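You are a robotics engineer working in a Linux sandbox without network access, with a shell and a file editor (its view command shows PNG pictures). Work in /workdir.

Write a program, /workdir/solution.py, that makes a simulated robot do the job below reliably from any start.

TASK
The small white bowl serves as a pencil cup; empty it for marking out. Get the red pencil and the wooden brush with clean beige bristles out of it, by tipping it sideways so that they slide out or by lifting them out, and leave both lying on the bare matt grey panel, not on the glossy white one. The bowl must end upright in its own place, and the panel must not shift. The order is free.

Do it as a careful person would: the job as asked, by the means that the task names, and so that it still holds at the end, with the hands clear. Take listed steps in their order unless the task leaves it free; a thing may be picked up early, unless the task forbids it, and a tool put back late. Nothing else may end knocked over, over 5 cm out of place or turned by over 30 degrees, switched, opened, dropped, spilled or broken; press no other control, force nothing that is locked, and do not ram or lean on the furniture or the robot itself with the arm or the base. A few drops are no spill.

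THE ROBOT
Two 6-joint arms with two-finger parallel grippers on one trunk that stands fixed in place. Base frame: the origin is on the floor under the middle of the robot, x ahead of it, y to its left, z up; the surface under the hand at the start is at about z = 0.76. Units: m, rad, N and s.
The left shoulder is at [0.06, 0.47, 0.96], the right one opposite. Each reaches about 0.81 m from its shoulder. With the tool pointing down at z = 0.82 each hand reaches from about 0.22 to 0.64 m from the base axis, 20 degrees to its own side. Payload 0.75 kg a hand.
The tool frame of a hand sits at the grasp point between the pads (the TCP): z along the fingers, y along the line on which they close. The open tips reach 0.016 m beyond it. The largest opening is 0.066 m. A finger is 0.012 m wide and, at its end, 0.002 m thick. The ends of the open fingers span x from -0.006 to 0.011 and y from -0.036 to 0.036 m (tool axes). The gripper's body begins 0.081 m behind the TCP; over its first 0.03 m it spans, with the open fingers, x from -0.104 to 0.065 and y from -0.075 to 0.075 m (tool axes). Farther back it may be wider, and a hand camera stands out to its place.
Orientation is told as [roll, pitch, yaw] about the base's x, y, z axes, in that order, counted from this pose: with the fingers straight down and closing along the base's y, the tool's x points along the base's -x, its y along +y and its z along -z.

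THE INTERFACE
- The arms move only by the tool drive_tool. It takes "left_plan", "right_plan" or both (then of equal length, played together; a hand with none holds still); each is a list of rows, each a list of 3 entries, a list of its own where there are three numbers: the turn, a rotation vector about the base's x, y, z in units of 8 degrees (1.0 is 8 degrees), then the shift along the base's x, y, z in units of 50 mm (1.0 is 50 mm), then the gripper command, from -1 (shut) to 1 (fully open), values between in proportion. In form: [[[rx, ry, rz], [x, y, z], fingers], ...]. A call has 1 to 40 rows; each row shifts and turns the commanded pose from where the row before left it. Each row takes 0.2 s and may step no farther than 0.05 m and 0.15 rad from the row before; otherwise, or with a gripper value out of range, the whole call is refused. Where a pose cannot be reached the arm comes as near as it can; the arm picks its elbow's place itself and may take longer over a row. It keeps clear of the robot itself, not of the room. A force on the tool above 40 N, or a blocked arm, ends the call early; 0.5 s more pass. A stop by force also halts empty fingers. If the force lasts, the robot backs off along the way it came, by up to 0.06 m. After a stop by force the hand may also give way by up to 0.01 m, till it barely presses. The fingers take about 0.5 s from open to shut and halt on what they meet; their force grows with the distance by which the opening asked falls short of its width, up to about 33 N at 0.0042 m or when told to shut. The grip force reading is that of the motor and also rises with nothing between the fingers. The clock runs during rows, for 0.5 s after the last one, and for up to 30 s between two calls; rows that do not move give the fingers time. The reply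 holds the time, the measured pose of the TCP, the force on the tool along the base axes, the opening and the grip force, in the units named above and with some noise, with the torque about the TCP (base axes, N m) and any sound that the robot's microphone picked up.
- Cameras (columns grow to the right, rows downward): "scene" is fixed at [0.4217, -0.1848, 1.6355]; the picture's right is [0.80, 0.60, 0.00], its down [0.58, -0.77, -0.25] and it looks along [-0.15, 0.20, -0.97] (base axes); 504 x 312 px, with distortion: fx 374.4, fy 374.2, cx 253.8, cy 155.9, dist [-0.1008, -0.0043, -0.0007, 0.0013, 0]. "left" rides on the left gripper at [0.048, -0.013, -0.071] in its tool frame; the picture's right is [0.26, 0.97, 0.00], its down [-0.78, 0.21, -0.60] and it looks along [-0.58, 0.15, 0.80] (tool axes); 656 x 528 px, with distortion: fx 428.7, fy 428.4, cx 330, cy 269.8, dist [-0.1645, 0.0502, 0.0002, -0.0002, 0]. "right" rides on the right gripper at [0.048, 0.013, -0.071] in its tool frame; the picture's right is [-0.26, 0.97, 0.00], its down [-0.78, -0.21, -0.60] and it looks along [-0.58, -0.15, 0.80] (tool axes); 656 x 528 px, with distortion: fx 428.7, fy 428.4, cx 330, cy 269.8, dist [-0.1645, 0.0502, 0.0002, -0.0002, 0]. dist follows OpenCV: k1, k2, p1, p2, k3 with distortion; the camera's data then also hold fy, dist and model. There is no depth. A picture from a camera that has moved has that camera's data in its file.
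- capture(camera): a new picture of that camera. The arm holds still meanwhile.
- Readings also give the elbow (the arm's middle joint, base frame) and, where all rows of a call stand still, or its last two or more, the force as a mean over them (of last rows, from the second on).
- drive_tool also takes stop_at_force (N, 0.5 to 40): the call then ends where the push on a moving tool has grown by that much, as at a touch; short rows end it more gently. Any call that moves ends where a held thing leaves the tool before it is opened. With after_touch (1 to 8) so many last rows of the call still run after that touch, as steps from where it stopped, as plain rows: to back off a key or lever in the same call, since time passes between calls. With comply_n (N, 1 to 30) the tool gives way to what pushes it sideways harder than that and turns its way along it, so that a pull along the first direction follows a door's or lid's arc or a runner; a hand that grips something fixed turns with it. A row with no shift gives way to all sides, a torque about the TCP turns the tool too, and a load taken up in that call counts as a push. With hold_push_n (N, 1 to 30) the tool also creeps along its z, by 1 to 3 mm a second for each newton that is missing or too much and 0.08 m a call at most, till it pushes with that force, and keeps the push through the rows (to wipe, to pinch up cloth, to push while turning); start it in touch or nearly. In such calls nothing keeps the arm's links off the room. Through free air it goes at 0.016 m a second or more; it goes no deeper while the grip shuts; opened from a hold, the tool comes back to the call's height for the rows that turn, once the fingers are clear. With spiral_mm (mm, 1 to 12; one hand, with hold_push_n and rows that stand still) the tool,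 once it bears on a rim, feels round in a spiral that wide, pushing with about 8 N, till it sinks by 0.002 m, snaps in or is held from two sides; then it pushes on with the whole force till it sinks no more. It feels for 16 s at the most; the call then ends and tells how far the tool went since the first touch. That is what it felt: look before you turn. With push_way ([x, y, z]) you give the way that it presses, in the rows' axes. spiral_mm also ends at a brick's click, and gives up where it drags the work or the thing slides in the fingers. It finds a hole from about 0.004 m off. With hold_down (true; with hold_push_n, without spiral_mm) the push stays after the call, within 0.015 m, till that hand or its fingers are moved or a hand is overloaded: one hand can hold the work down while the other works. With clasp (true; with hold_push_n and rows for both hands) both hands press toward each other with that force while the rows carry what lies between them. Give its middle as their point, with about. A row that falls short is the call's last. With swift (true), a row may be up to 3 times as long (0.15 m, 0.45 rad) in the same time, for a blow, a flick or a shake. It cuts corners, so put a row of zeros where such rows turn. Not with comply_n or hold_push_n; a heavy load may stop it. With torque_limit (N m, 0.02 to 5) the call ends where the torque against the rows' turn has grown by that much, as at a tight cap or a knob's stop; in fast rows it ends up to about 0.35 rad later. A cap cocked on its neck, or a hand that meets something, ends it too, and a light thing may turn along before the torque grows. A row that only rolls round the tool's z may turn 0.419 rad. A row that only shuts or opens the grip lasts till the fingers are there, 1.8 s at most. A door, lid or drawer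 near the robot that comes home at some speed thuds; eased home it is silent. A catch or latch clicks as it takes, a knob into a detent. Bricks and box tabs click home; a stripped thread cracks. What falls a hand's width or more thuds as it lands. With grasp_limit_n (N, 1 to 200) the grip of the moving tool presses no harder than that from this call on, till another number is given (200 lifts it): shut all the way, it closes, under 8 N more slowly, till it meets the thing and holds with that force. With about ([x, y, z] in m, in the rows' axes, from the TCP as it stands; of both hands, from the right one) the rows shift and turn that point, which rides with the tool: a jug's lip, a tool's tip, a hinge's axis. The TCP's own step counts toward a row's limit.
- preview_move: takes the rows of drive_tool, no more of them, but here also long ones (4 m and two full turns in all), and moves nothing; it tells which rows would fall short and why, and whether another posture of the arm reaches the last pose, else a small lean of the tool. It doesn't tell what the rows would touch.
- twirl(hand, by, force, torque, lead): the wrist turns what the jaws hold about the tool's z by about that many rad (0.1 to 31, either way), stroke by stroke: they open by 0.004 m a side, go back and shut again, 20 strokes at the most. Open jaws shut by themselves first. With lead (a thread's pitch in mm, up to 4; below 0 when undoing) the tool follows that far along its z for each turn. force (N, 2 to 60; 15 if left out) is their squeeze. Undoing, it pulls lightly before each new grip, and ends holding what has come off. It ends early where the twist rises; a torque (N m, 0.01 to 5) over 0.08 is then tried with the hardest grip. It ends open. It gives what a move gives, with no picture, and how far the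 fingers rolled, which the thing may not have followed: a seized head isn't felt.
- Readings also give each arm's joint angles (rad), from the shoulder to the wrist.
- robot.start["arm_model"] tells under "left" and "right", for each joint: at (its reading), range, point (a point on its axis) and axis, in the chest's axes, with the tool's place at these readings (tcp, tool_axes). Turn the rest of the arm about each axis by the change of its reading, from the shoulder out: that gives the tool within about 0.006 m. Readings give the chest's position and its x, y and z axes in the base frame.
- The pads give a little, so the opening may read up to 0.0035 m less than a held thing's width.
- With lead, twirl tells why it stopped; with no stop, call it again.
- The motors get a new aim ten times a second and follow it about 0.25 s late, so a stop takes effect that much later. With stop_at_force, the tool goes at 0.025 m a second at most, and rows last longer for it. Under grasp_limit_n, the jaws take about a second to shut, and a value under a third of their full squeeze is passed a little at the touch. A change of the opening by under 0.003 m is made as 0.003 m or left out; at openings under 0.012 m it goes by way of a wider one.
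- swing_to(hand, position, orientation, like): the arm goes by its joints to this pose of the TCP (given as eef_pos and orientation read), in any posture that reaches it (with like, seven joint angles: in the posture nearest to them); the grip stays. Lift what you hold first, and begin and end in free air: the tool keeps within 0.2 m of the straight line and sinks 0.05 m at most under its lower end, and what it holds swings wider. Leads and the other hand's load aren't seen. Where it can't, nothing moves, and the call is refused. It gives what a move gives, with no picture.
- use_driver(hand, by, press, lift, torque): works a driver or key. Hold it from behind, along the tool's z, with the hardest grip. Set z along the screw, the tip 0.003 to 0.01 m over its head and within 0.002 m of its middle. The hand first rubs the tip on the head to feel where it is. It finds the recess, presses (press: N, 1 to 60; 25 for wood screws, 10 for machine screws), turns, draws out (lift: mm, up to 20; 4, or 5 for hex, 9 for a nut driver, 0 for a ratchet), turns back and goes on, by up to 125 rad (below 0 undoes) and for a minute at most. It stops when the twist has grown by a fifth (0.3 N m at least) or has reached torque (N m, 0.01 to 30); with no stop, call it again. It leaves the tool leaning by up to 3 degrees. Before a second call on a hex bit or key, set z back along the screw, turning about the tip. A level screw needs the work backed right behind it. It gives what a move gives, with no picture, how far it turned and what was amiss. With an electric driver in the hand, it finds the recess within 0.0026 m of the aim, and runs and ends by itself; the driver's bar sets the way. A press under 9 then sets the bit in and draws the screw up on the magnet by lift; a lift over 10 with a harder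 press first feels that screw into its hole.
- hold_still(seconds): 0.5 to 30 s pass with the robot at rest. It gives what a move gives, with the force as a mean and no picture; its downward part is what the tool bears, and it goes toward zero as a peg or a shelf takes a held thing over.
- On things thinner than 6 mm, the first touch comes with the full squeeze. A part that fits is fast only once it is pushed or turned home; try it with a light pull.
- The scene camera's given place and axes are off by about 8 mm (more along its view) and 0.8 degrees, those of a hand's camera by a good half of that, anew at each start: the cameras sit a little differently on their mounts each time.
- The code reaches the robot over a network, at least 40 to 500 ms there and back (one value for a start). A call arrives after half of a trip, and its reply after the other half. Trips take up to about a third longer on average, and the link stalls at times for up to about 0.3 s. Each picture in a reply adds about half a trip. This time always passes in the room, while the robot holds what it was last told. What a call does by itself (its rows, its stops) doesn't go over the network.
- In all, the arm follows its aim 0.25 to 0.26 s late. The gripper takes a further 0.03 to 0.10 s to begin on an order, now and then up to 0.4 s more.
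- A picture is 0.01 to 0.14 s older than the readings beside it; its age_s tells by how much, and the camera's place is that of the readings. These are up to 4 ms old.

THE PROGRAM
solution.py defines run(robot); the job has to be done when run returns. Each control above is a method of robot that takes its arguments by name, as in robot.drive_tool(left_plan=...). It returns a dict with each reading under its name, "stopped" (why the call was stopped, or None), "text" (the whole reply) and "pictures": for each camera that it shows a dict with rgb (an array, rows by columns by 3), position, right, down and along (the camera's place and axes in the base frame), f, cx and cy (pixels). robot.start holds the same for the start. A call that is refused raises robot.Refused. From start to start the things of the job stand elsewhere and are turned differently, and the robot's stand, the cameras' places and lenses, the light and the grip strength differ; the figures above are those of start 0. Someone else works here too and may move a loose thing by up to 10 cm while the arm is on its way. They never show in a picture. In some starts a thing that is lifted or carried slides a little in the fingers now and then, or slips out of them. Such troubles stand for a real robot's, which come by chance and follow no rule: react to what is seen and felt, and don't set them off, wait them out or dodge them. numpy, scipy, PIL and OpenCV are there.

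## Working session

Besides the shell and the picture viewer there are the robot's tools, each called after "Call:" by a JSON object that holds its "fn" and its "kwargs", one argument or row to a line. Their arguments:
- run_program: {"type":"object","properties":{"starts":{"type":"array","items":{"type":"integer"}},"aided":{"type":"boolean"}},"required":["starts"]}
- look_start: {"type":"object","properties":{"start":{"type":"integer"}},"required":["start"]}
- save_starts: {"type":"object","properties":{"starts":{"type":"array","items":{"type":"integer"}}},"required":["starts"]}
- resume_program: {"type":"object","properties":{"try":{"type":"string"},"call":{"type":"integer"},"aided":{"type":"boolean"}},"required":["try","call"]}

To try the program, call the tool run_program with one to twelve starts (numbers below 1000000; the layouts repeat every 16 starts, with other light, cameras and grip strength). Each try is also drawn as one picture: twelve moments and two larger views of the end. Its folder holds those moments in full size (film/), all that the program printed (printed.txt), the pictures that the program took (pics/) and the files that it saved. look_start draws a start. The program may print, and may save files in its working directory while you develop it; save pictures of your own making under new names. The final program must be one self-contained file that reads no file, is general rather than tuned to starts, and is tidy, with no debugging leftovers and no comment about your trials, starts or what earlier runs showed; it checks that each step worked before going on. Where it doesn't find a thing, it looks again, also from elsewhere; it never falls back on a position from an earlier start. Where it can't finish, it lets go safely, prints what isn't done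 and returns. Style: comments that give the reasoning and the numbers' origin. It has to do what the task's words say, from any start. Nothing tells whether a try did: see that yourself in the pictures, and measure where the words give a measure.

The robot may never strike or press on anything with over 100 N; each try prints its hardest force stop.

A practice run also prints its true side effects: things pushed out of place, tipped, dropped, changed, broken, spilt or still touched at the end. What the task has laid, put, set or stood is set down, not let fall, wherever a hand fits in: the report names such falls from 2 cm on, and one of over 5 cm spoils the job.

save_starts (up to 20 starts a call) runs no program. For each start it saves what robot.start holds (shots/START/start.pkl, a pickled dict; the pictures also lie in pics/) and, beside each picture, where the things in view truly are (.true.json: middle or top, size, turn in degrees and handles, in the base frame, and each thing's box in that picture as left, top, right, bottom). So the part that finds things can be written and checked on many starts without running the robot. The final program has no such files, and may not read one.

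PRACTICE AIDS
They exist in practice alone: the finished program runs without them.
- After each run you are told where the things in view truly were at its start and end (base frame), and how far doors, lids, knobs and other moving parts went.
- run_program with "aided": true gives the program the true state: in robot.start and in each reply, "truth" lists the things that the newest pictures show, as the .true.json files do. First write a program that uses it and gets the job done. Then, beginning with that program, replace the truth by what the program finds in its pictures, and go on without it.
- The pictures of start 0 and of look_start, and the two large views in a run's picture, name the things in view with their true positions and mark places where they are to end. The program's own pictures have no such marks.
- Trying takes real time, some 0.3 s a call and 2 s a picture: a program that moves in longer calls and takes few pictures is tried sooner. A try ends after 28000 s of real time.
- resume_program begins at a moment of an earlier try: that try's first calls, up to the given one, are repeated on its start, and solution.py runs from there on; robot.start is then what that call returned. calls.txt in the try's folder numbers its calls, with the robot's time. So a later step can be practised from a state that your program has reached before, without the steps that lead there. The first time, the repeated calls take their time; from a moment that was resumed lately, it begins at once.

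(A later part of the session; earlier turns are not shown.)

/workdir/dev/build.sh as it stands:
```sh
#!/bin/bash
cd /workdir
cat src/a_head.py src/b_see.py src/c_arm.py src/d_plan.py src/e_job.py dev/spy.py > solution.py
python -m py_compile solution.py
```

View /workdir/view/s197.png

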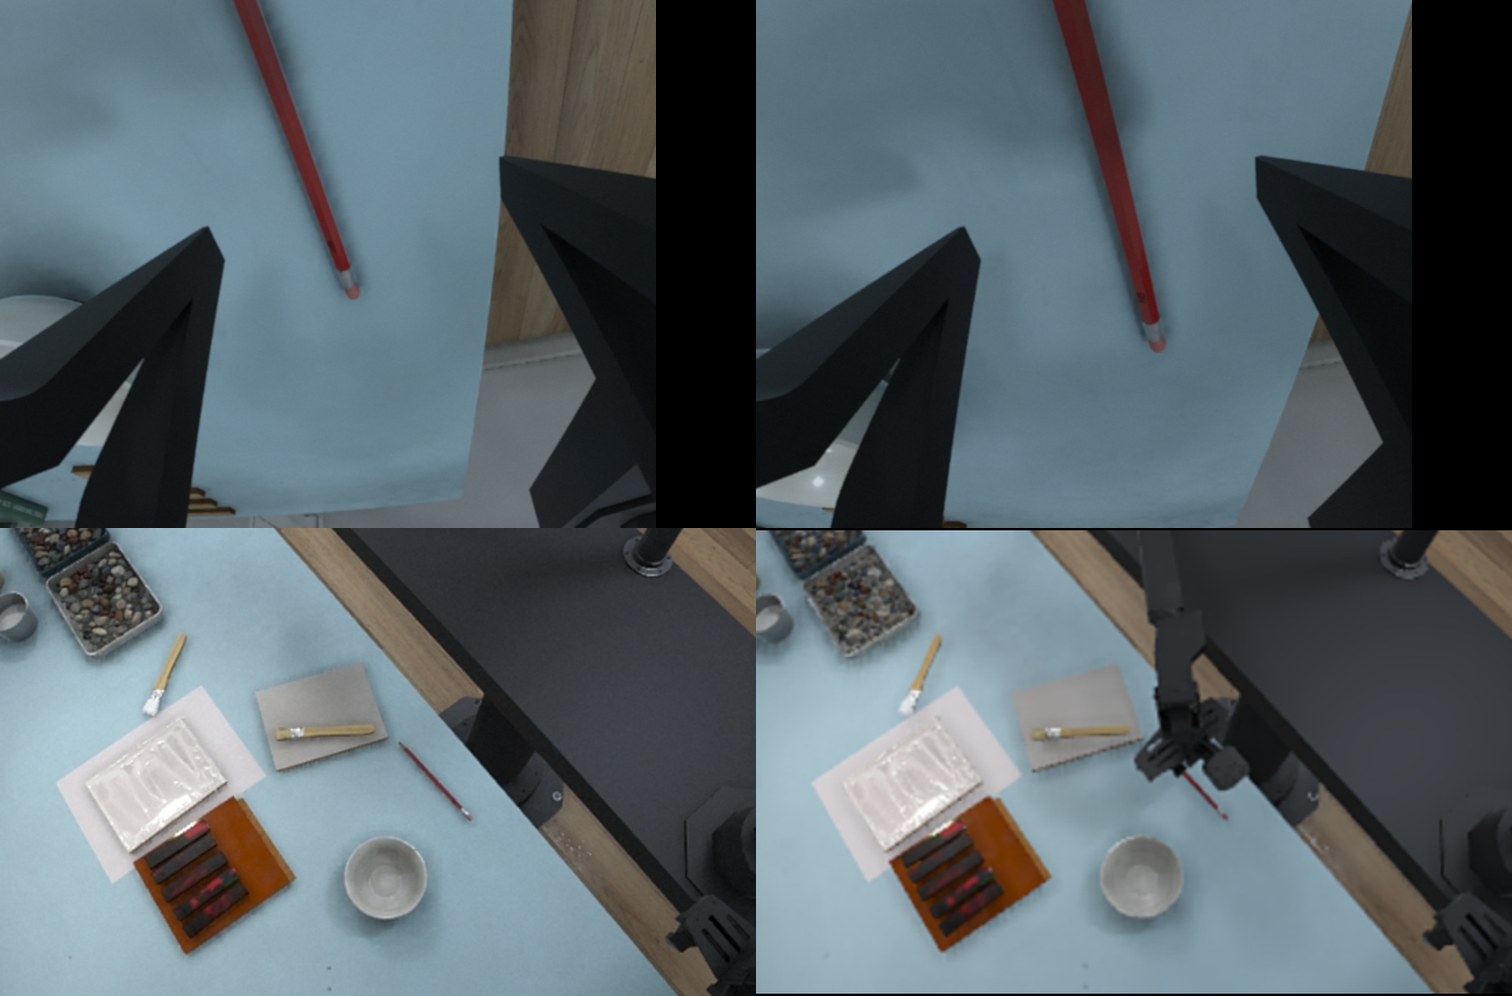

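```bash
cd /workdir && cat src/d_plan.py
```

```text
# ---------------------------------------------------------------------------- planning

BITE = 0.0085     # the stick's axis lies this far above the fingertips: a sure hold, and little to fall
PLAY = 0.005      # between each finger and the stick, on the way in and out
FLAT_LEAN = 0.15  # costs 1 on a flat top: a finger that leans so has one corner 2 mm above the other
CLEAR_Z = 0.865   # a TCP this high clears all things; the tallest is a stick that leans on the rim (0.845)


@dataclass(frozen=True)
class Bench:
    """What is known of the things; sticks maps each kind that was found to its place."""
    picture: Picture
    panel: Panel
    bowl: Bowl
    sticks: dict

    def floor(self, point):
        return PANEL_Z if self.panel.margin(point) > -0.005 else TABLE_Z

    def others(self, kind):
        return [stick for stick in self.sticks.values() if stick.kind is not kind]

    def aligned(self, panel):
        """The same bench as a camera has it that sees the panel there."""
        shift = panel.middle - self.panel.middle
        sticks = {kind: stick.shifted(shift) for kind, stick in self.sticks.items()}
        return Bench(self.picture.shifted(shift), panel, self.bowl.shifted(shift), sticks)


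@dataclass(frozen=True)
class Hold:
    """How a hand holds a stick: the stick in the tool's axes."""
    arm: Arm
    stick: Stick

    @property
    def place(self):
        """Where along the stick the fingertips are."""
        return ((TIP_REACH - BITE) * UP - self.stick.middle) @ self.stick.axis

    @property
    def opening(self):
        return self.stick.kind.width(self.place + np.array([-1, 1]) * TIP_HALF_WIDTH).max() + 2 * PLAY

    @property
    def swing(self):
        """If the stick slides in the fingers, its longer part swings down: that part's length, and the angle to
        allow for. This grows with the weight's lever, from 35 degrees at the middle to plumb at 4 cm off it."""
        return self.stick.kind.length / 2 + abs(self.place), min(0.6 + (self.place / 0.04) ** 2, np.pi / 2)

    def pose(self, middle, axis):
        """The hand's pose that has the stick at this place; for one place or many."""
        own = self.stick.axis
        side = np.array([0.0, np.sign(own[0]), 0.0])
        axes = axes_along(axis) @ np.array([own, side, np.cross(own, side)])
        return middle - axes @ self.stick.middle, axes

    def placed(self, tcp, axes):
        """Where the stick is with the hand in this pose."""
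        return Stick(self.stick.kind, tcp + axes @ self.stick.middle, axes @ self.stick.axis)


def gripper_points(opening):
    """Points on the fingers, which taper to their tips, and on the underside of the gripper's body."""
    fingers = [(x * (TIP_HALF_WIDTH + 0.15 * d), side * (opening / 2 + outer * (0.002 + 0.41 * d)), TIP_REACH - d)
               for d in (0, 0.004, 0.008, 0.013, 0.02, 0.03, 0.045, 0.06)
               for x, side, outer in product((-1, 0, 1), (-1, 1), (0, 1))]
    body = [(x, y, -0.078) for x in np.linspace(-0.104, 0.065, 9) for y in np.linspace(-0.075, 0.075, 7)
            if abs(x) < 0.045 or abs(y) < 0.03]
    return np.array(fingers), np.array(body)


def clearance(hold, tcp, axes, bench, opening=None, wedging=False):
    """The room that the hand has to spare in a pose; negative if it is too tight. When it is
    wedging, a finger may push the other stick aside, which just gives way, but never the bowl."""
    fingers, body = (tcp + points @ axes.T for points in gripper_points(opening or hold.opening))
    room = [bench.bowl.distance(fingers).min() - 0.004, bench.bowl.distance(body).min() - 0.012,
            body[:, 2].min() - PANEL_Z - 0.02]
    for other in bench.others(hold.stick.kind):
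        room += [other.distance(body).min() - 0.012] + [other.distance(fingers).min()] * (not wedging)
    return min(room)


def gap_beside(hold, tcp, axes, other):
    """The gap between the two sticks where a finger passes, and the side (the tool's y) that it is on."""
    places = np.linspace(-0.5, 0.5, 60) * other.kind.length
    x, y, z = ((other.at(places) - tcp) @ axes).T
    gaps = np.abs(y) - other.kind.width(places) / 2 - (hold.opening / 2 - PLAY)
    gaps[(np.abs(x) > TIP_HALF_WIDTH + 0.008) | (z > TIP_REACH + other.kind.thickness)] = np.inf
    return gaps.min(), np.sign(y[gaps.argmin()])


def lies_under(stick, other):
    apart = other.line(50)[:, None] - stick.line(50)
    return ((np.linalg.norm(apart[..., :2], axis=-1) < 0.008) & (apart[..., 2] > 0.004)).any()


def strain(arm, tcp, axes):
    """A cost for working in these poses: the hand had better be upright and untwisted, the arm not stretched."""
    lean = np.arccos(np.minimum(-axes[..., 2, 2], 1.0))
    stretch = ramp(np.linalg.norm(arm.wrist(tcp, axes), axis=-1), arm.span - 0.03, arm.span)
    raised = tcp + UP * np.maximum(CLEAR_Z - tcp[..., 2:], 0.03)
    usable = arm.reaches(tcp, axes) & arm.reaches(raised, axes) & (lean < 0.66)
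    return np.where(usable, (lean / 0.6) ** 2 + 0.4 * stretch + 0.06 * arm.twist(tcp, axes)[1] ** 2, np.inf)


def lies_flat(stick):
    return stick.middle[2] < PANEL_Z + 0.015 and abs(stick.axis[2]) < 0.15


def lies_on(stick, panel):
    """Wholly on the panel, to within the 3 mm that a survey can tell."""
    return lies_flat(stick) and panel.margin(stick.line()).min() > -0.003


def grasps(arm, stick, bench):
    """All ways in which the arm can take the stick, each with its cost."""
    kind, flat, others = stick.kind, lies_flat(stick), bench.others(stick.kind)
    covered = any(lies_under(stick, other) for other in others)  # lifting it would fling the other off
    bite = kind.thickness / 2 + 0.0015 if flat else BITE  # the tips just bear on the top under it
    for place, way, lean in product(np.arange(-0.060, 0.066, 0.005), (-1, 1), np.radians(np.arange(-35, 36, 5))):
        axis = np.array([way * np.cos(lean), 0.0, -way * np.sin(lean)])
        hold = Hold(arm, Stick(kind, (TIP_REACH - bite) * UP - place * axis, axis))
        tcp, axes = hold.pose(stick.middle, stick.axis)
        # Held far from its middle, a stick swings down as soon as it slides in the fingers.
        cost = strain(arm, tcp, axes) + (place / 0.018) ** 2 + (lean / (FLAT_LEAN if flat else 0.8)) ** 2
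        if not np.isfinite(cost) or (flat and abs(lean) > 0.36):
            continue
        # Where the paint ends the brush's flat ferrule begins, which would roll it onto its edge.
        cost += 5.0 * ramp(place, kind.paint[0] + 0.015, kind.paint[0])
        # At the panel's edge a single fingertip would bear on it, and drag it along as it shuts.
        cost += 3.0 * (flat and abs(bench.panel.margin(stick.at(place))) < hold.opening / 2 + 0.008)
        gap, side = min((gap_beside(hold, tcp, axes, other) for other in others), default=(np.inf, 0))
        # Where the two lie close, as after a slip, the fingertip aims at the middle of the gap.
        aside = side * np.clip(PLAY + 0.001 - gap / 2, 0, PLAY - 0.001)
        hold = replace(hold, stick=hold.stick.shifted([0.0, aside, 0.0]))
        room = clearance(hold, *hold.pose(stick.middle, stick.axis), bench, wedging=True)
        if room > 0 and gap > -0.005:
            yield float(cost + 2.0 * ramp(room, 0.005, 0.0) + 5.0 * ramp(gap, 0.011, -0.005) + 4.0 * covered), hold


def panel_spots(kind, bench, arm):
    """Places (middles, axes, costs) where the stick lies wholly on the panel and there is room for
    both. A slant of some 25 degrees leaves the most margin, as they are nearly as long as the panel."""
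    panel = bench.panel
    across, along, slant, way = np.array(list(product(
        np.arange(-0.048, 0.049, 0.004), (-0.008, 0.0, 0.008), np.radians(np.arange(-40, 41, 5)), (0, np.pi)))).T
    middles = panel.world(np.c_[across, along]) + UP * kind.thickness / 2
    yaws = panel.yaw + np.pi / 2 + slant + way
    axes = heading(yaws, 0 * yaws).T
    lines = middles[:, None] + axes[:, None] * (np.linspace(-0.5, 0.5, 9) * kind.length)[:, None]
    margin = panel.margin(lines).min(axis=1) - 0.004  # less the half width of its ends
    others = bench.others(kind)
    gaps, costs = [other.distance(lines).min(axis=1) - kind.width(0.08) / 2 for other in others], 0.0
    if not any(lies_on(other, panel) for other in others):
        # The other one is still to come, and can take the mirrored place; 0.014 is the two half widths.
        gaps.append(2 * np.abs(np.cross(middles - panel.middle, axes)[:, 2]) - 0.014)
        # The first takes the far side if it can, which leaves the easier side to the second.
        costs = 0.8 * ((middles - panel.middle) @ (arm.shoulder - panel.middle) > 0)
    gap = np.min(gaps, axis=0)
    costs = costs + 2.0 * ramp(margin, 0.012, 0.0) + 1.5 * ramp(gap, 0.030, 0.012)
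    usable = (margin > 0.001) & (gap > 0.014)
    return middles[usable], axes[usable], costs[usable]


def mat_spots(kind, bench, taker):
    """Places on the bare mat, well away from all that the survey showed, from which the taking
    arm can pick the stick up again."""
    picture, points = bench.picture, grid(TABLE_Z)
    plain = picture.sample((np.maximum(picture.warm, picture.yellow) < 0.2) & (picture.light > -0.65), points, 0.0)
    bare = ndimage.binary_closing((plain > 0.5) & (picture.greyness(points) < 0.5), iterations=2)
    bare &= (bench.panel.margin(points) < 0) & (bench.bowl.apart(points) > BOWL_RADIUS)
    free = ndimage.distance_transform_edt(bare) * CELL
    x, y, yaws = np.array(list(product(
        np.arange(0.24, 0.62, 0.015), np.arange(-0.30, 0.31, 0.015), np.radians(np.arange(0, 360, 15))))).T
    middles, axes = np.c_[x, y, 0 * x + TABLE_Z + kind.thickness / 2], heading(yaws, 0 * yaws).T
    lines = middles[:, None] + axes[:, None] * (np.linspace(-0.5, 0.5, 7) * kind.length)[:, None]
    cells = np.moveaxis((lines - points[0, 0])[..., :2] / CELL, -1, 0)
    room = ndimage.map_coordinates(free, cells, order=0).min(axis=1)
    # The survey may be off by 25 mm against the hand.
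    usable = room > 0.032
    middles, axes, costs = middles[usable], axes[usable], 2.0 * ramp(room[usable], 0.06, 0.03)
    tcps = middles + 0.015 * unit(middles - taker.shoulder)  # with some reach to spare
    takes = [strain(taker, tcps, axes_along(way * axes) @ turn([0, lean, 0])) + (lean / FLAT_LEAN) ** 2
             for way, lean in product((-1, 1), (-0.25, -0.12, 0.0))]
    costs = costs + np.min(takes, axis=0)
    best = np.argsort(costs)[:min(1500, np.isfinite(costs).sum())]
    return middles[best], axes[best], costs[best]


def best_spot(hold, spots, bench):
    """The cost of the best of the spots for a stick held this way, and the stick as it would lie."""
    middles, axes, costs = spots
    if len(costs):
        tcps, turns = hold.pose(middles, axes)
        costs = costs + strain(hold.arm, tcps, turns)
        for i in np.argsort(costs)[:25]:
            if np.isfinite(costs[i]) and clearance(hold, tcps[i], turns[i], bench) > 0:
                return costs[i], Stick(hold.stick.kind, middles[i], axes[i])
    return np.inf, None


@dataclass(frozen=True)
class Plan:
    cost: float
    hold: Hold
    spot: Stick
    final: bool  # on the panel, rather than on the mat for the other hand


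def repeats(hold, failed):
    """A cost for a hold that is like those that have failed, so that the next try goes another way."""
    alike = [other.stick for other in failed if other.arm is hold.arm and other.stick.kind is hold.stick.kind]
    return sum(0.6 + 0.9 * (np.linalg.norm(other.line(2) - hold.stick.line(2)) < 0.025) for other in alike)


def plan_move(stick, bench, arm, arms, failed):
    """The best way to bring a stick to the panel with this arm, or None. Neither arm reaches both the
    bowl and the panel everywhere; then one lays it on the mat, and the other, if nearer, goes on."""
    options = [(cost + repeats(hold, failed), hold) for cost, hold in grasps(arm, stick, bench)]
    options.sort(key=lambda option: option[0])
    taker = next(other for other in arms if other is not arm)
    mine, theirs = (np.linalg.norm(bench.panel.middle - each.shoulder) for each in (arm, taker))
    best = Plan(np.inf, None, None, False)
    for final, extra in ((True, 0.0), (False, 2.5)):
        if not options or options[0][0] + extra >= best.cost or (not final and mine < theirs):
            break
        spots = panel_spots(stick.kind, bench, arm) if final else mat_spots(stick.kind, bench, taker)
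        for cost, hold in options:
            if cost + extra >= best.cost:
                break
            spot_cost, spot = best_spot(hold, spots, bench)
            if cost + extra + spot_cost < best.cost:
                best = Plan(cost + extra + spot_cost, hold, spot, final)
    return best if best.hold else None
```

```bash
cd /workdir && cat > solution.py <<'E'
def run(robot):
    s = robot.start
    for k in ("right_eef_pos", "right_orientation", "right_force", "right_grip_width", "right_joint angles", "stopped"):
        print(k, s.get(k))
E
```

```text
(no output)
```

Call:
{"fn": "resume_program", "kwargs": {
  "try": "047_start197",
  "call": 94
}}

```text
start 197: the program ran to its end; ended at 150 s after 0 calls; force stops 0; side effects: none; picture: runs/048_start197/film.png
truly, at the start (base frame, m): pencil middle [0.485, 0.199, 0.81], turned -90.0 degrees; bare panel top [0.419, -0.128, 0.768], turned -111.0 degrees; paint brush middle [0.51, 0.199, 0.809], turned -93.0 degrees; small bowl middle [0.5, 0.16, 0.786], turned -90.0 degrees; bare panel middle [0.419, -0.128, 0.764], turned -109.0 degrees; unpainted slat middle [0.63, 0.4, 0.764], turned -89.0 degrees; unpainted slat middle [0.636, 0.448, 0.764], turned -90.0 degrees; unpainted slat middle [0.63, 0.496, 0.764], turned -87.0 degrees; unpainted slat middle [0.636, 0.544, 0.764], turned -90.0 degrees; unpainted slat middle [0.63, 0.592, 0.764], turned -91.0 degrees
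truly, at the end (base frame, m): pencil middle [0.339, 0.079, 0.764], turned -87.0 degrees; bare panel top [0.419, -0.128, 0.768], turned -112.0 degrees; paint brush middle [0.432, -0.095, 0.772], turned -34.0 degrees; small bowl middle [0.5, 0.16, 0.786], turned -90.0 degrees; bare panel middle [0.419, -0.128, 0.764], turned -110.0 degrees; painted board middle [0.705, -0.014, 0.764], turned -91.0 degrees; red-blotched slat middle [0.732, 0.041, 0.772], turned -88.0 degrees; pink-and-green slat middle [0.732, 0.012, 0.772], turned -90.0 degrees; red-streaked slat middle [0.732, -0.022, 0.772], turned -92.0 degrees; unpainted slat middle [0.63, 0.496, 0.764], turned -87.0 degrees; unpainted slat middle [0.636, 0.448, 0.764], turned -90.0 degrees; unpainted slat middle [0.63, 0.4, 0.764], turned -89.0 degrees; blue-dabbed slat middle [0.731, -0.055, 0.772], turned -91.0 degrees; red-tipped slat middle [0.727, -0.082, 0.772], turned -92.0 degrees; unpainted slat middle [0.636, 0.544, 0.764], turned -90.0 degrees; unpainted slat middle [0.63, 0.592, 0.764], turned -91.0 degrees
right_eef_pos [0.3383, 0.0793, 0.7907]
right_orientation [-0.072, -0.19, 1.632]
right_force [-8.9, -16.4, 2.1]
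right_grip_width 0.0177
right_joint angles [1.091, 1.021, 0.0, 0.819, 0.04, 1.103, -0.552]
stopped None
```

Call:
{"fn": "resume_program", "kwargs": {
  "try": "047_start197",
  "call": 95
}}

```text
start 197: the program ran to its end; ended at 151 s after 0 calls; force stops 0; side effects: none; picture: runs/049_start197/film.png
truly, at the start (base frame, m): pencil middle [0.485, 0.199, 0.81], turned -90.0 degrees; bare panel top [0.419, -0.128, 0.768], turned -111.0 degrees; paint brush middle [0.51, 0.199, 0.809], turned -93.0 degrees; small bowl middle [0.5, 0.16, 0.786], turned -90.0 degrees; bare panel middle [0.419, -0.128, 0.764], turned -109.0 degrees; unpainted slat middle [0.63, 0.4, 0.764], turned -89.0 degrees; unpainted slat middle [0.636, 0.448, 0.764], turned -90.0 degrees; unpainted slat middle [0.63, 0.496, 0.764], turned -87.0 degrees; unpainted slat middle [0.636, 0.544, 0.764], turned -90.0 degrees; unpainted slat middle [0.63, 0.592, 0.764], turned -91.0 degrees
truly, at the end (base frame, m): pencil middle [0.339, 0.079, 0.764], turned -87.0 degrees; bare panel top [0.419, -0.128, 0.768], turned -112.0 degrees; paint brush middle [0.432, -0.095, 0.772], turned -34.0 degrees; small bowl middle [0.5, 0.16, 0.786], turned -90.0 degrees; bare panel middle [0.419, -0.128, 0.764], turned -110.0 degrees; painted board middle [0.705, -0.014, 0.764], turned -91.0 degrees; red-blotched slat middle [0.732, 0.041, 0.772], turned -88.0 degrees; pink-and-green slat middle [0.732, 0.012, 0.772], turned -90.0 degrees; red-streaked slat middle [0.732, -0.022, 0.772], turned -92.0 degrees; unpainted slat middle [0.63, 0.496, 0.764], turned -87.0 degrees; unpainted slat middle [0.636, 0.448, 0.764], turned -90.0 degrees; unpainted slat middle [0.63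, 0.4, 0.764], turned -89.0 degrees; blue-dabbed slat middle [0.731, -0.055, 0.772], turned -91.0 degrees; red-tipped slat middle [0.727, -0.082, 0.772], turned -92.0 degrees; unpainted slat middle [0.636, 0.544, 0.764], turned -90.0 degrees; unpainted slat middle [0.63, 0.592, 0.764], turned -91.0 degrees
right_eef_pos [0.3372, 0.0775, 0.7784]
right_orientation [-0.068, -0.178, 1.646]
right_force [-3.5, -6.2, 4.6]
right_grip_width 0.0177
right_joint angles [1.091, 1.042, 0.0, 0.819, 0.04, 1.096, -0.565]
stopped None
```

Call:
{"fn": "resume_program", "kwargs": {
  "try": "047_start197",
  "call": 96
}}

```text
start 197: the program ran to its end; ended at 152 s after 0 calls; force stops 1, the hardest at 40 N; side effects: none; picture: runs/050_start197/film.png
truly, at the start (base frame, m): pencil middle [0.485, 0.199, 0.81], turned -90.0 degrees; bare panel top [0.419, -0.128, 0.768], turned -111.0 degrees; paint brush middle [0.51, 0.199, 0.809], turned -93.0 degrees; small bowl middle [0.5, 0.16, 0.786], turned -90.0 degrees; bare panel middle [0.419, -0.128, 0.764], turned -109.0 degrees; unpainted slat middle [0.63, 0.4, 0.764], turned -89.0 degrees; unpainted slat middle [0.636, 0.448, 0.764], turned -90.0 degrees; unpainted slat middle [0.63, 0.496, 0.764], turned -87.0 degrees; unpainted slat middle [0.636, 0.544, 0.764], turned -90.0 degrees; unpainted slat middle [0.63, 0.592, 0.764], turned -91.0 degrees
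truly, at the end (base frame, m): pencil middle [0.339, 0.079, 0.764], turned -87.0 degrees; bare panel top [0.419, -0.128, 0.768], turned -112.0 degrees; paint brush middle [0.432, -0.095, 0.772], turned -34.0 degrees; small bowl middle [0.5, 0.16, 0.786], turned -90.0 degrees; bare panel middle [0.419, -0.128, 0.764], turned -110.0 degrees; painted board middle [0.705, -0.014, 0.764], turned -91.0 degrees; red-blotched slat middle [0.732, 0.041, 0.772], turned -88.0 degrees; pink-and-green slat middle [0.732, 0.012, 0.772], turned -90.0 degrees; red-streaked slat middle [0.732, -0.022, 0.772], turned -92.0 degrees; unpainted slat middle [0.63, 0.496, 0.764], turned -87.0 degrees; blue-dabbed slat middle [0.731, -0.055, 0.772], turned -91.0 degrees; unpainted slat middle [0.636, 0.448, 0.764], turned -90.0 degrees; unpainted slat middle [0.63, 0.4, 0.764], turned -89.0 degrees; red-tipped slat middle [0.727, -0.082, 0.772], turned -92.0 degrees; unpainted slat middle [0.636, 0.544, 0.764], turned -90.0 degrees; unpainted slat middle [0.63, 0.592, 0.764], turned -91.0 degrees
right_eef_pos [0.3385, 0.0786, 0.7764]
right_orientation [-0.065, -0.169, 1.639]
right_force [1.2, 4.0, -0.7]
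right_grip_width 0.0177
right_joint angles [1.091, 1.061, 0.0, 0.784, 0.035, 1.119, -0.557]
stopped stopped in row 4 (right hand): the force on the tool passed its limit at 40 N (the readings are from after the stop); the commanded pose is now the measured one
```

```bash
cd /workdir && cp dev/final_v6.py solution.py && ls runs | tail -5; cat dev/spy.py
```

```text
047_start196
047_start197
048_start197
049_start197
050_start197


# ======================= development only
import pickle, traceback, time as _time
def _fmt(a):
    if isinstance(a, Stick):
        return f"[{a.kind.name[:3]} {np.round(a.middle*1e3,1)} yaw {np.degrees(np.arctan2(a.axis[1],a.axis[0])):.1f} rise {np.degrees(np.arcsin(a.axis[2])):.1f}]"
    if isinstance(a, Panel):
        return f"[panel {np.round(a.middle[:2]*1e3,1)} yaw {np.degrees(wrap(a.yaw,np.pi)):.1f}]"
    if isinstance(a, Bowl):
        return f"[bowl {np.round(a.middle[:2]*1e3,1)}]"
    if isinstance(a, Plan):
        h=a.hold
        return f"[{h.arm.side} c={a.cost:.1f} final={a.final} s={-h.stick.middle@h.stick.axis*1e3:.0f} way={np.sign(h.stick.axis[0]):.0f} lean={np.degrees(np.arcsin(h.stick.axis[2])):.0f} -> {_fmt(a.spot)}]"
    if isinstance(a, Sighting):
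        return f"<{a.length*1e3:.0f} w{a.width*1e3:.1f} {int(a.whole[0])}{int(a.whole[1])}>"
    if isinstance(a, (list,tuple)):
        return ' '.join(_fmt(b) for b in a)
    if isinstance(a, np.ndarray):
        if a.shape==(6,): return f"{np.round(a[:3]*1e3,1)} {np.round(np.degrees(a[3:]),2)}"
        return str(np.round(a*1e3,1)) if np.abs(a).max()<1 else str(np.round(a,1))
    if isinstance(a, (float,np.floating)):
        return f"{a:.4f}" if abs(a)<0.1 else f"{a:.1f}"
    return str(a)
_notes=open('notes.txt','w')
def note(*a):
    _notes.write(f"{_spy.n:3d} "+_fmt(a)+"\n"); _notes.flush()
class Spy:
    def __init__(s, robot):
        s.r=robot; s.start=robot.start; s.Refused=robot.Refused; s.log=[]; s.n=0; s.last={}
    def __getattr__(s, name):
        f=getattr(s.r,name)
        def call(**k):
            s.n+=1
            try: r=f(**k)
            except Exception as e:
                s.log.append((name,k,('refused',str(e)))); raise
            s.log.append((name,k,r))
            if r.get('stopped'): note('STOPPED',r['stopped'],r['text'][:300].replace('\n',' | '))
            if 'sound' in r.get('text','') or 'heard' in r.get('text',''): note('SOUND',[l for l in r['text'].split('\n') if 'sound' in l or 'heard' in l])
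            if name=='capture':
                for t in r.get('truth',[]):
                    if t['name'] in('pencil','paint brush','small bowl','bare panel') and 'centre' in t and 'size' in t:
                        v=(tuple(t['centre']),t['yaw'],t.get('tilt'))
                        if s.last.get(t['name'])!=v: s.last[t['name']]=v; note('   TRUE',t['name'],*v[0:1].__class__(np.array(x) for x in v[0:1]),v[1],v[2],str(t.get('foot_top_z')))
            return r
        return call
_run=run
def run(robot):
    global _spy
    _spy=Spy(robot); t0=_time.process_time()
    try: _run(_spy)
    except Exception: traceback.print_exc(); note(traceback.format_exc())
    note('cpu',_time.process_time()-t0)
    pickle.dump((robot.start,_spy.log),open('log.pkl','wb'))
```

```bash
cd /workdir && cmp solution.py dev/final_v6.py && ls runs/047_start192/pics/*scene.png runs/047_start196/pics/*scene.png | xargs -n1 basename | tr '\n' ' '; python - <<'E'
from PIL import Image, ImageDraw
import glob
rows=[]
for s in (192,196,197):
    rows.append(sorted(glob.glob(f'runs/047_start{s}/pics/*scene.png'))[1:])
W=Image.new('RGB',(3*504,7*312))
k=0
for r in rows:
    for f in r:
        im=Image.open(f).convert('RGB').resize((504,312))
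        ImageDraw.Draw(im).text((5,5),f[9:17]+' '+f[-13:],fill=(255,255,0))
        W.paste(im,((k%3)*504,(k//3)*312)); k+=1
W.crop((0,0,1512,((k+2)//3)*312)).save('view/setb47.png')
E
```

```text
000_scene.png 006_scene.png 043_scene.png 077_scene.png 097_scene.png 131_scene.png 000_scene.png 006_scene.png 043_scene.png 064_scene.png 098_scene.png 132_scene.png 164_scene.png 196_scene.png 
```

View /workdir/view/setb47.png

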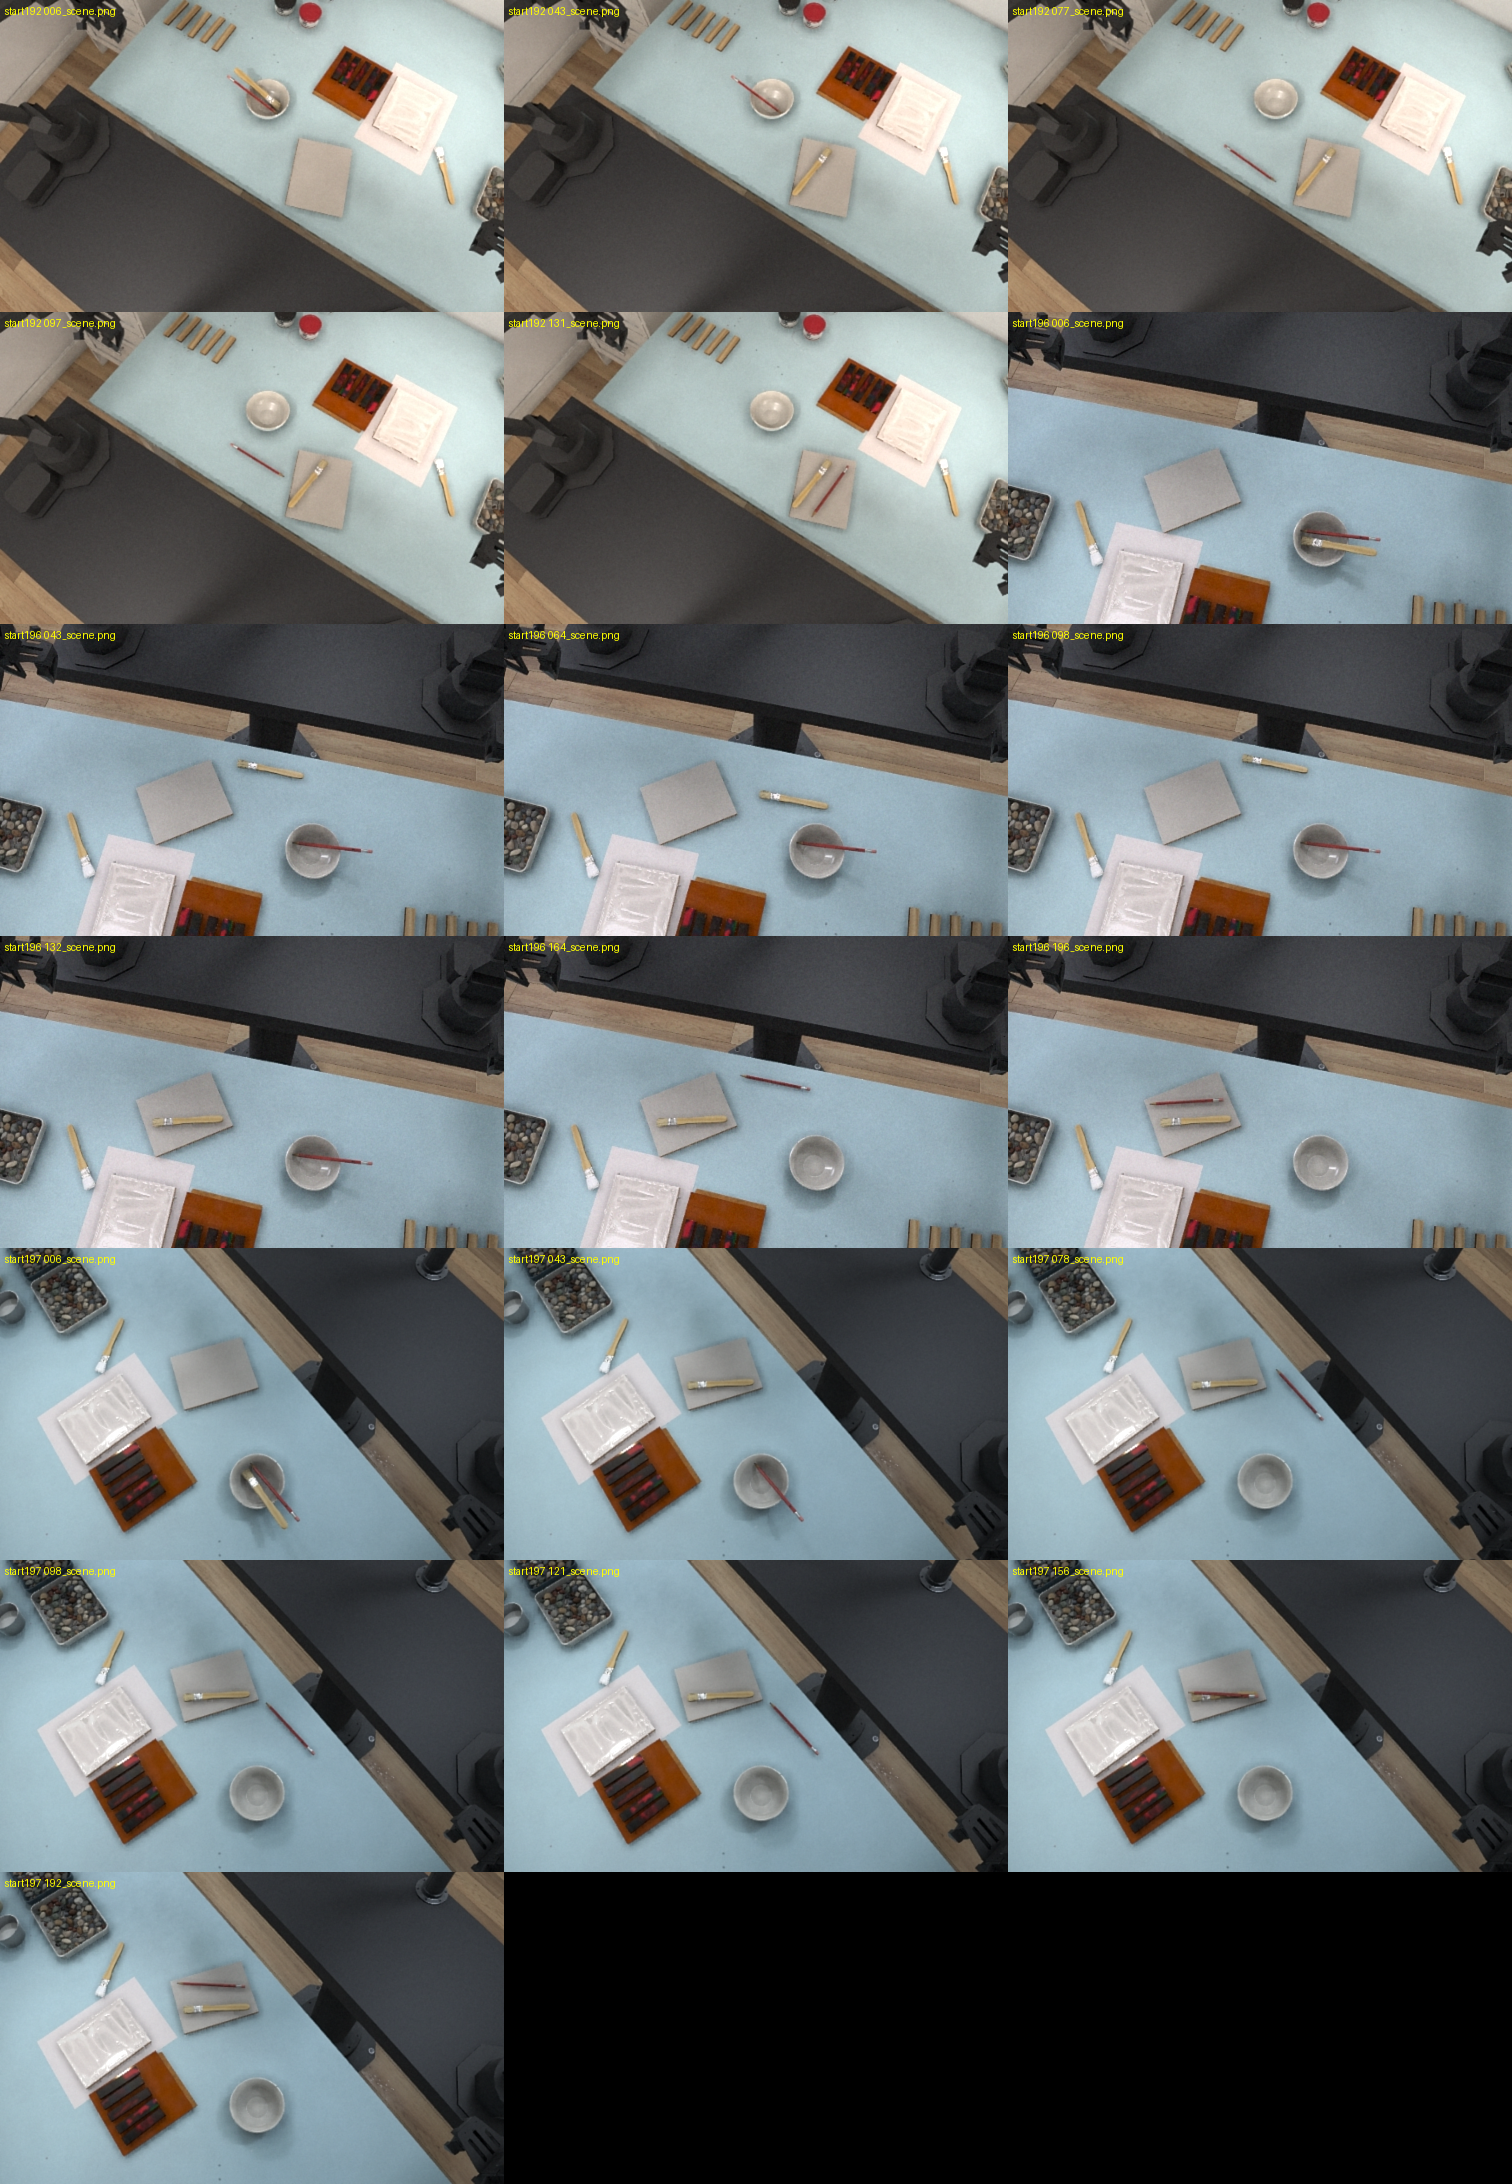

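```bash
cd /workdir && dev/build.sh
```

```text
(no output)
```

Call:
{"fn": "run_program", "kwargs": {
  "starts": [197],
  "aided": false
}}

```text
start 197: the program ran to its end; ended at 153 s after 94 calls; force stops 0; side effects: none; picture: runs/051_start197/film.png
truly, at the start (base frame, m): pencil middle [0.485, 0.199, 0.81], turned -90.0 degrees; bare panel top [0.419, -0.128, 0.768], turned -111.0 degrees; paint brush middle [0.51, 0.199, 0.809], turned -93.0 degrees; small bowl middle [0.5, 0.16, 0.786], turned -90.0 degrees; bare panel middle [0.419, -0.128, 0.764], turned -109.0 degrees; unpainted slat middle [0.63, 0.4, 0.764], turned -89.0 degrees; unpainted slat middle [0.636, 0.448, 0.764], turned -90.0 degrees; unpainted slat middle [0.63, 0.496, 0.764], turned -87.0 degrees; unpainted slat middle [0.636, 0.544, 0.764], turned -90.0 degrees; unpainted slat middle [0.63, 0.592, 0.764], turned -91.0 degrees
truly, at the end (base frame, m): pencil middle [0.408, -0.153, 0.772], turned 139.0 degrees; bare panel top [0.419, -0.128, 0.768], turned -112.0 degrees; paint brush middle [0.432, -0.095, 0.772], turned -38.0 degrees; veined round pebble middle [0.541, -0.49, 0.767], turned 66.0 degrees; small long pebble middle [0.55, -0.478, 0.766], turned -166.0 degrees; round pebble middle [0.55, -0.506, 0.769], turned -29.0 degrees; speckled round pebble middle [0.55, -0.523, 0.767], turned -142.0 degrees; chipped pebble middle [0.556, -0.49, 0.768], turned 111.0 degrees; small veined round pebble middle [0.549, -0.537, 0.767], turned -80.0 degrees; small veined angular pebble middle [0.565, -0.48, 0.767], turned 22.0 degrees; speckled round pebble middle [0.55, -0.555, 0.767], turned 147.0 degrees; round pebble middle [0.545, -0.574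, 0.77], turned 125.0 degrees; speckled long pebble middle [0.562, -0.529, 0.766], turned 34.0 degrees; veined angular pebble middle [0.569, -0.514, 0.767], turned 40.0 degrees; speckled round pebble middle [0.565, -0.544, 0.77], turned -163.0 degrees; large angular pebble middle [0.579, -0.491, 0.771], turned -136.0 degrees
The pencil lies on the grey panel.
The brush lies on the grey panel.
```

```bash
cd /workdir && cp dev/final_v6.py solution.py && d=$(ls -d runs/*_start197 | tail -1); echo $d; cut -c1-260 $d/notes.txt
```

```text
runs/051_start197
  5 survey [panel [ 412. -106.] yaw 69.0] [492. 178. 811.] [pen [477.7 216.  811. ] yaw 90.0 rise 18.9] [bru [503.1 214.6 811. ] yaw 87.2 rise 19.3]
  5 plan [left c=2.6 final=True s=-7 way=1 lean=-25 -> [bru [422.  -79.9 772. ] yaw 139.0 rise 0.0]]
  9 panel [panel [ 417.4 -137.1] yaw 68.7] [0.  0.  2.9] [-1.58  3.63  0.01]
 15 bowls [493.4 160.9 811. ] [497.4 160.9 811. ] [489.4 158.9 811. ]
 15 plan [left c=3.9 final=True s=-11 way=1 lean=-35 -> [bru [ 430.5 -103.6  772. ] yaw 143.7 rise 0.0]]
 17 close fit [bru [505.8 194.3 809.1] yaw 83.6 rise 20.3] 3.0 <94 w15.3 10> [  0. -25. -75.]
 19 close fit [bru [507.4 193.9 808.1] yaw 83.5 rise 20.0] 3.3 <86 w14.3 10> [  0.   0. -35.]
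 23 at grasp [-0.2  1.7 -2.3] [-0.41  0.2  -0.15]
 24 grip 0.0143
 30 at release [0.6 0.7 0.1] [bru [ 431.2 -102.8  783.6] yaw 143.4 rise -0.1]
 35 survey [panel [ 418. -136.] yaw 69.0] [498. 146. 811.] [pen [483.1 184.9 811. ] yaw 89.9 rise 18.9] [bru [ 431.  -109.5  768. ] yaw 141.3 rise 0.0]
 35 plan [left c=4.9 final=False s=-14 way=1 lean=-5 -> [pen [300.   30.  763.8] yaw 90.0 rise 0.0]]
 37 panel [panel [ 416.  -134.8] yaw 68.9] [0. 0. 3.] [-1.86  3.15 -0.01]
 43 bowls [492.  161.2 811. ] [498.  159.2 811. ] [490.  157.2 811. ]
 43 plan [left c=4.6 final=False s=-9 way=1 lean=-5 -> [pen [300.   30.  763.8] yaw 90.0 rise 0.0]]
 45 close fit [pen [489.1 192.2 806.3] yaw 87.6 rise 18.9] 2.9 <122 w6.6 10> [  0. -25. -75.]
 47 close fit [pen [487.9 193.7 807.9] yaw 87.6 rise 19.0] 3.1 <112 w6.0 10> [  0.   0. -35.]
 51 at grasp [ 0.8 -0.6  0.8] [-0.01  0.16 -0.01]
 52 grip 0.0040
 58 at release [-0.4 -0.9 -0.2] [pen [299.7  29.1 774.8] yaw 89.7 rise -0.0]
 63 survey [panel [ 416. -136.] yaw 69.0] [496. 148. 811.] [pen [296.5  27.4 768. ] yaw 91.7 rise 0.0] [bru [ 429.  -108.3  768. ] yaw 141.4 rise 0.0]
 63 plan [right c=0.4 final=True s=-0 way=-1 lean=0 -> [pen [ 406.  -162.1  771.8] yaw -41.0 rise 0.0]]
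 67 panel [panel [ 419.9 -122.4] yaw 69.7] [0.  0.  0.6] [ 0.95  4.1  -0.01]
 73 bowls [499.9 161.6 811. ]
 73 plan [right c=0.4 final=True s=-0 way=-1 lean=0 -> [pen [ 410.2 -148.7  771.8] yaw -40.3 rise 0.0]]
 75 close fit [pen [297.2  49.5 761.1] yaw 91.7 rise 1.4] 1.7 <115 w6.3 01> [  0.  25. -75.]
 77 close fit [pen [297.5  49.8 760.9] yaw 91.9 rise 1.7] 2.1 <111 w6.0 01> [  0.   0. -35.]
 81 felt 0.0000 0.0045 11.4
 81 at grasp [ 0.3 -0.5 -4.5] [0.12 0.11 0.4 ]
 82 eased [299.9  51.6 778.3]
 83 grip 0.0061
 89 at release [-0.  -0.2  0.1] [pen [ 410.2 -148.8  771.9] yaw -40.2 rise -0.0]
 94 survey [panel [ 420. -122.] yaw 69.0] [500. 162. 811.] [pen [ 406.6 -150.6  768. ] yaw -41.6 rise 0.0] [bru [432.8 -95.  768. ] yaw 141.1 rise 0.0]
 94 cpu 11.7
```

```bash
cd /workdir && ls dev && cat runs/047_start197/pics/126_right.json | head -c 900; echo; python - <<'E'
from PIL import Image, ImageDraw
W=Image.new('RGB',(3*656,2*528))
for k,n in enumerate(('123','126','128','130','134','136')):
    im=Image.open(f'runs/047_start197/pics/{n}_right.png').convert('RGB')
    ImageDraw.Draw(im).text((5,5),n,fill=(255,255,0))
    W.paste(im,((k%3)*656,(k//3)*528))
W.resize((1574,845),Image.LANCZOS).save('view/h197.png')
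E
```

```text
an1.py
an2.py
an3.py
an4.py
an5.py
an6.py
an7.py
an8.py
an9.py
arm0.py
build.sh
cand_v3.py
endcheck.py
ev.py
exp1.py
exp2.py
fault.py
fbuild.sh
final.sh
final_v1.py
final_v2.py
final_v3.py
final_v4.py
final_v5.py
final_v6.py
forces.py
heldview.py
kin0.py
mont.py
nt.sh
probe.py
replay.py
replay2.py
seq.py
slides.py
spy.py
t_bare.py
t_col.py
t_cover.py
t_dbg.py
t_ease.py
t_expo.py
t_false.py
t_fit.py
t_g.py
t_g2.py
t_g3.py
t_g4.py
t_g5.py
t_g6.py
t_gain.py
t_hat.py
t_hat2.py
t_marks.py
t_mask.py
t_neck.py
t_over.py
t_pan.py
t_plan.py
t_plan2.py
t_reg.py
t_rel.py
t_s12.py
t_scene.py
t_share.py
t_sight.py
t_size.py
t_track.py
t_view.py
touch.py
touch2.py
touch3.py
{"position": [0.2951, 0.1322, 0.9962], "right": [0.9718, 0.0314, 0.2339], "down": [-0.0511, -0.9396, 0.3384], "along": [0.2304, -0.3408, -0.9115], "f": 428.7, "cx": 330.0, "cy": 269.8, "fy": 428.4, "dist": [-0.1645, 0.0502, 0.0002, -0.0002, 0], "model": "radial", "age_s": 0.128}
```

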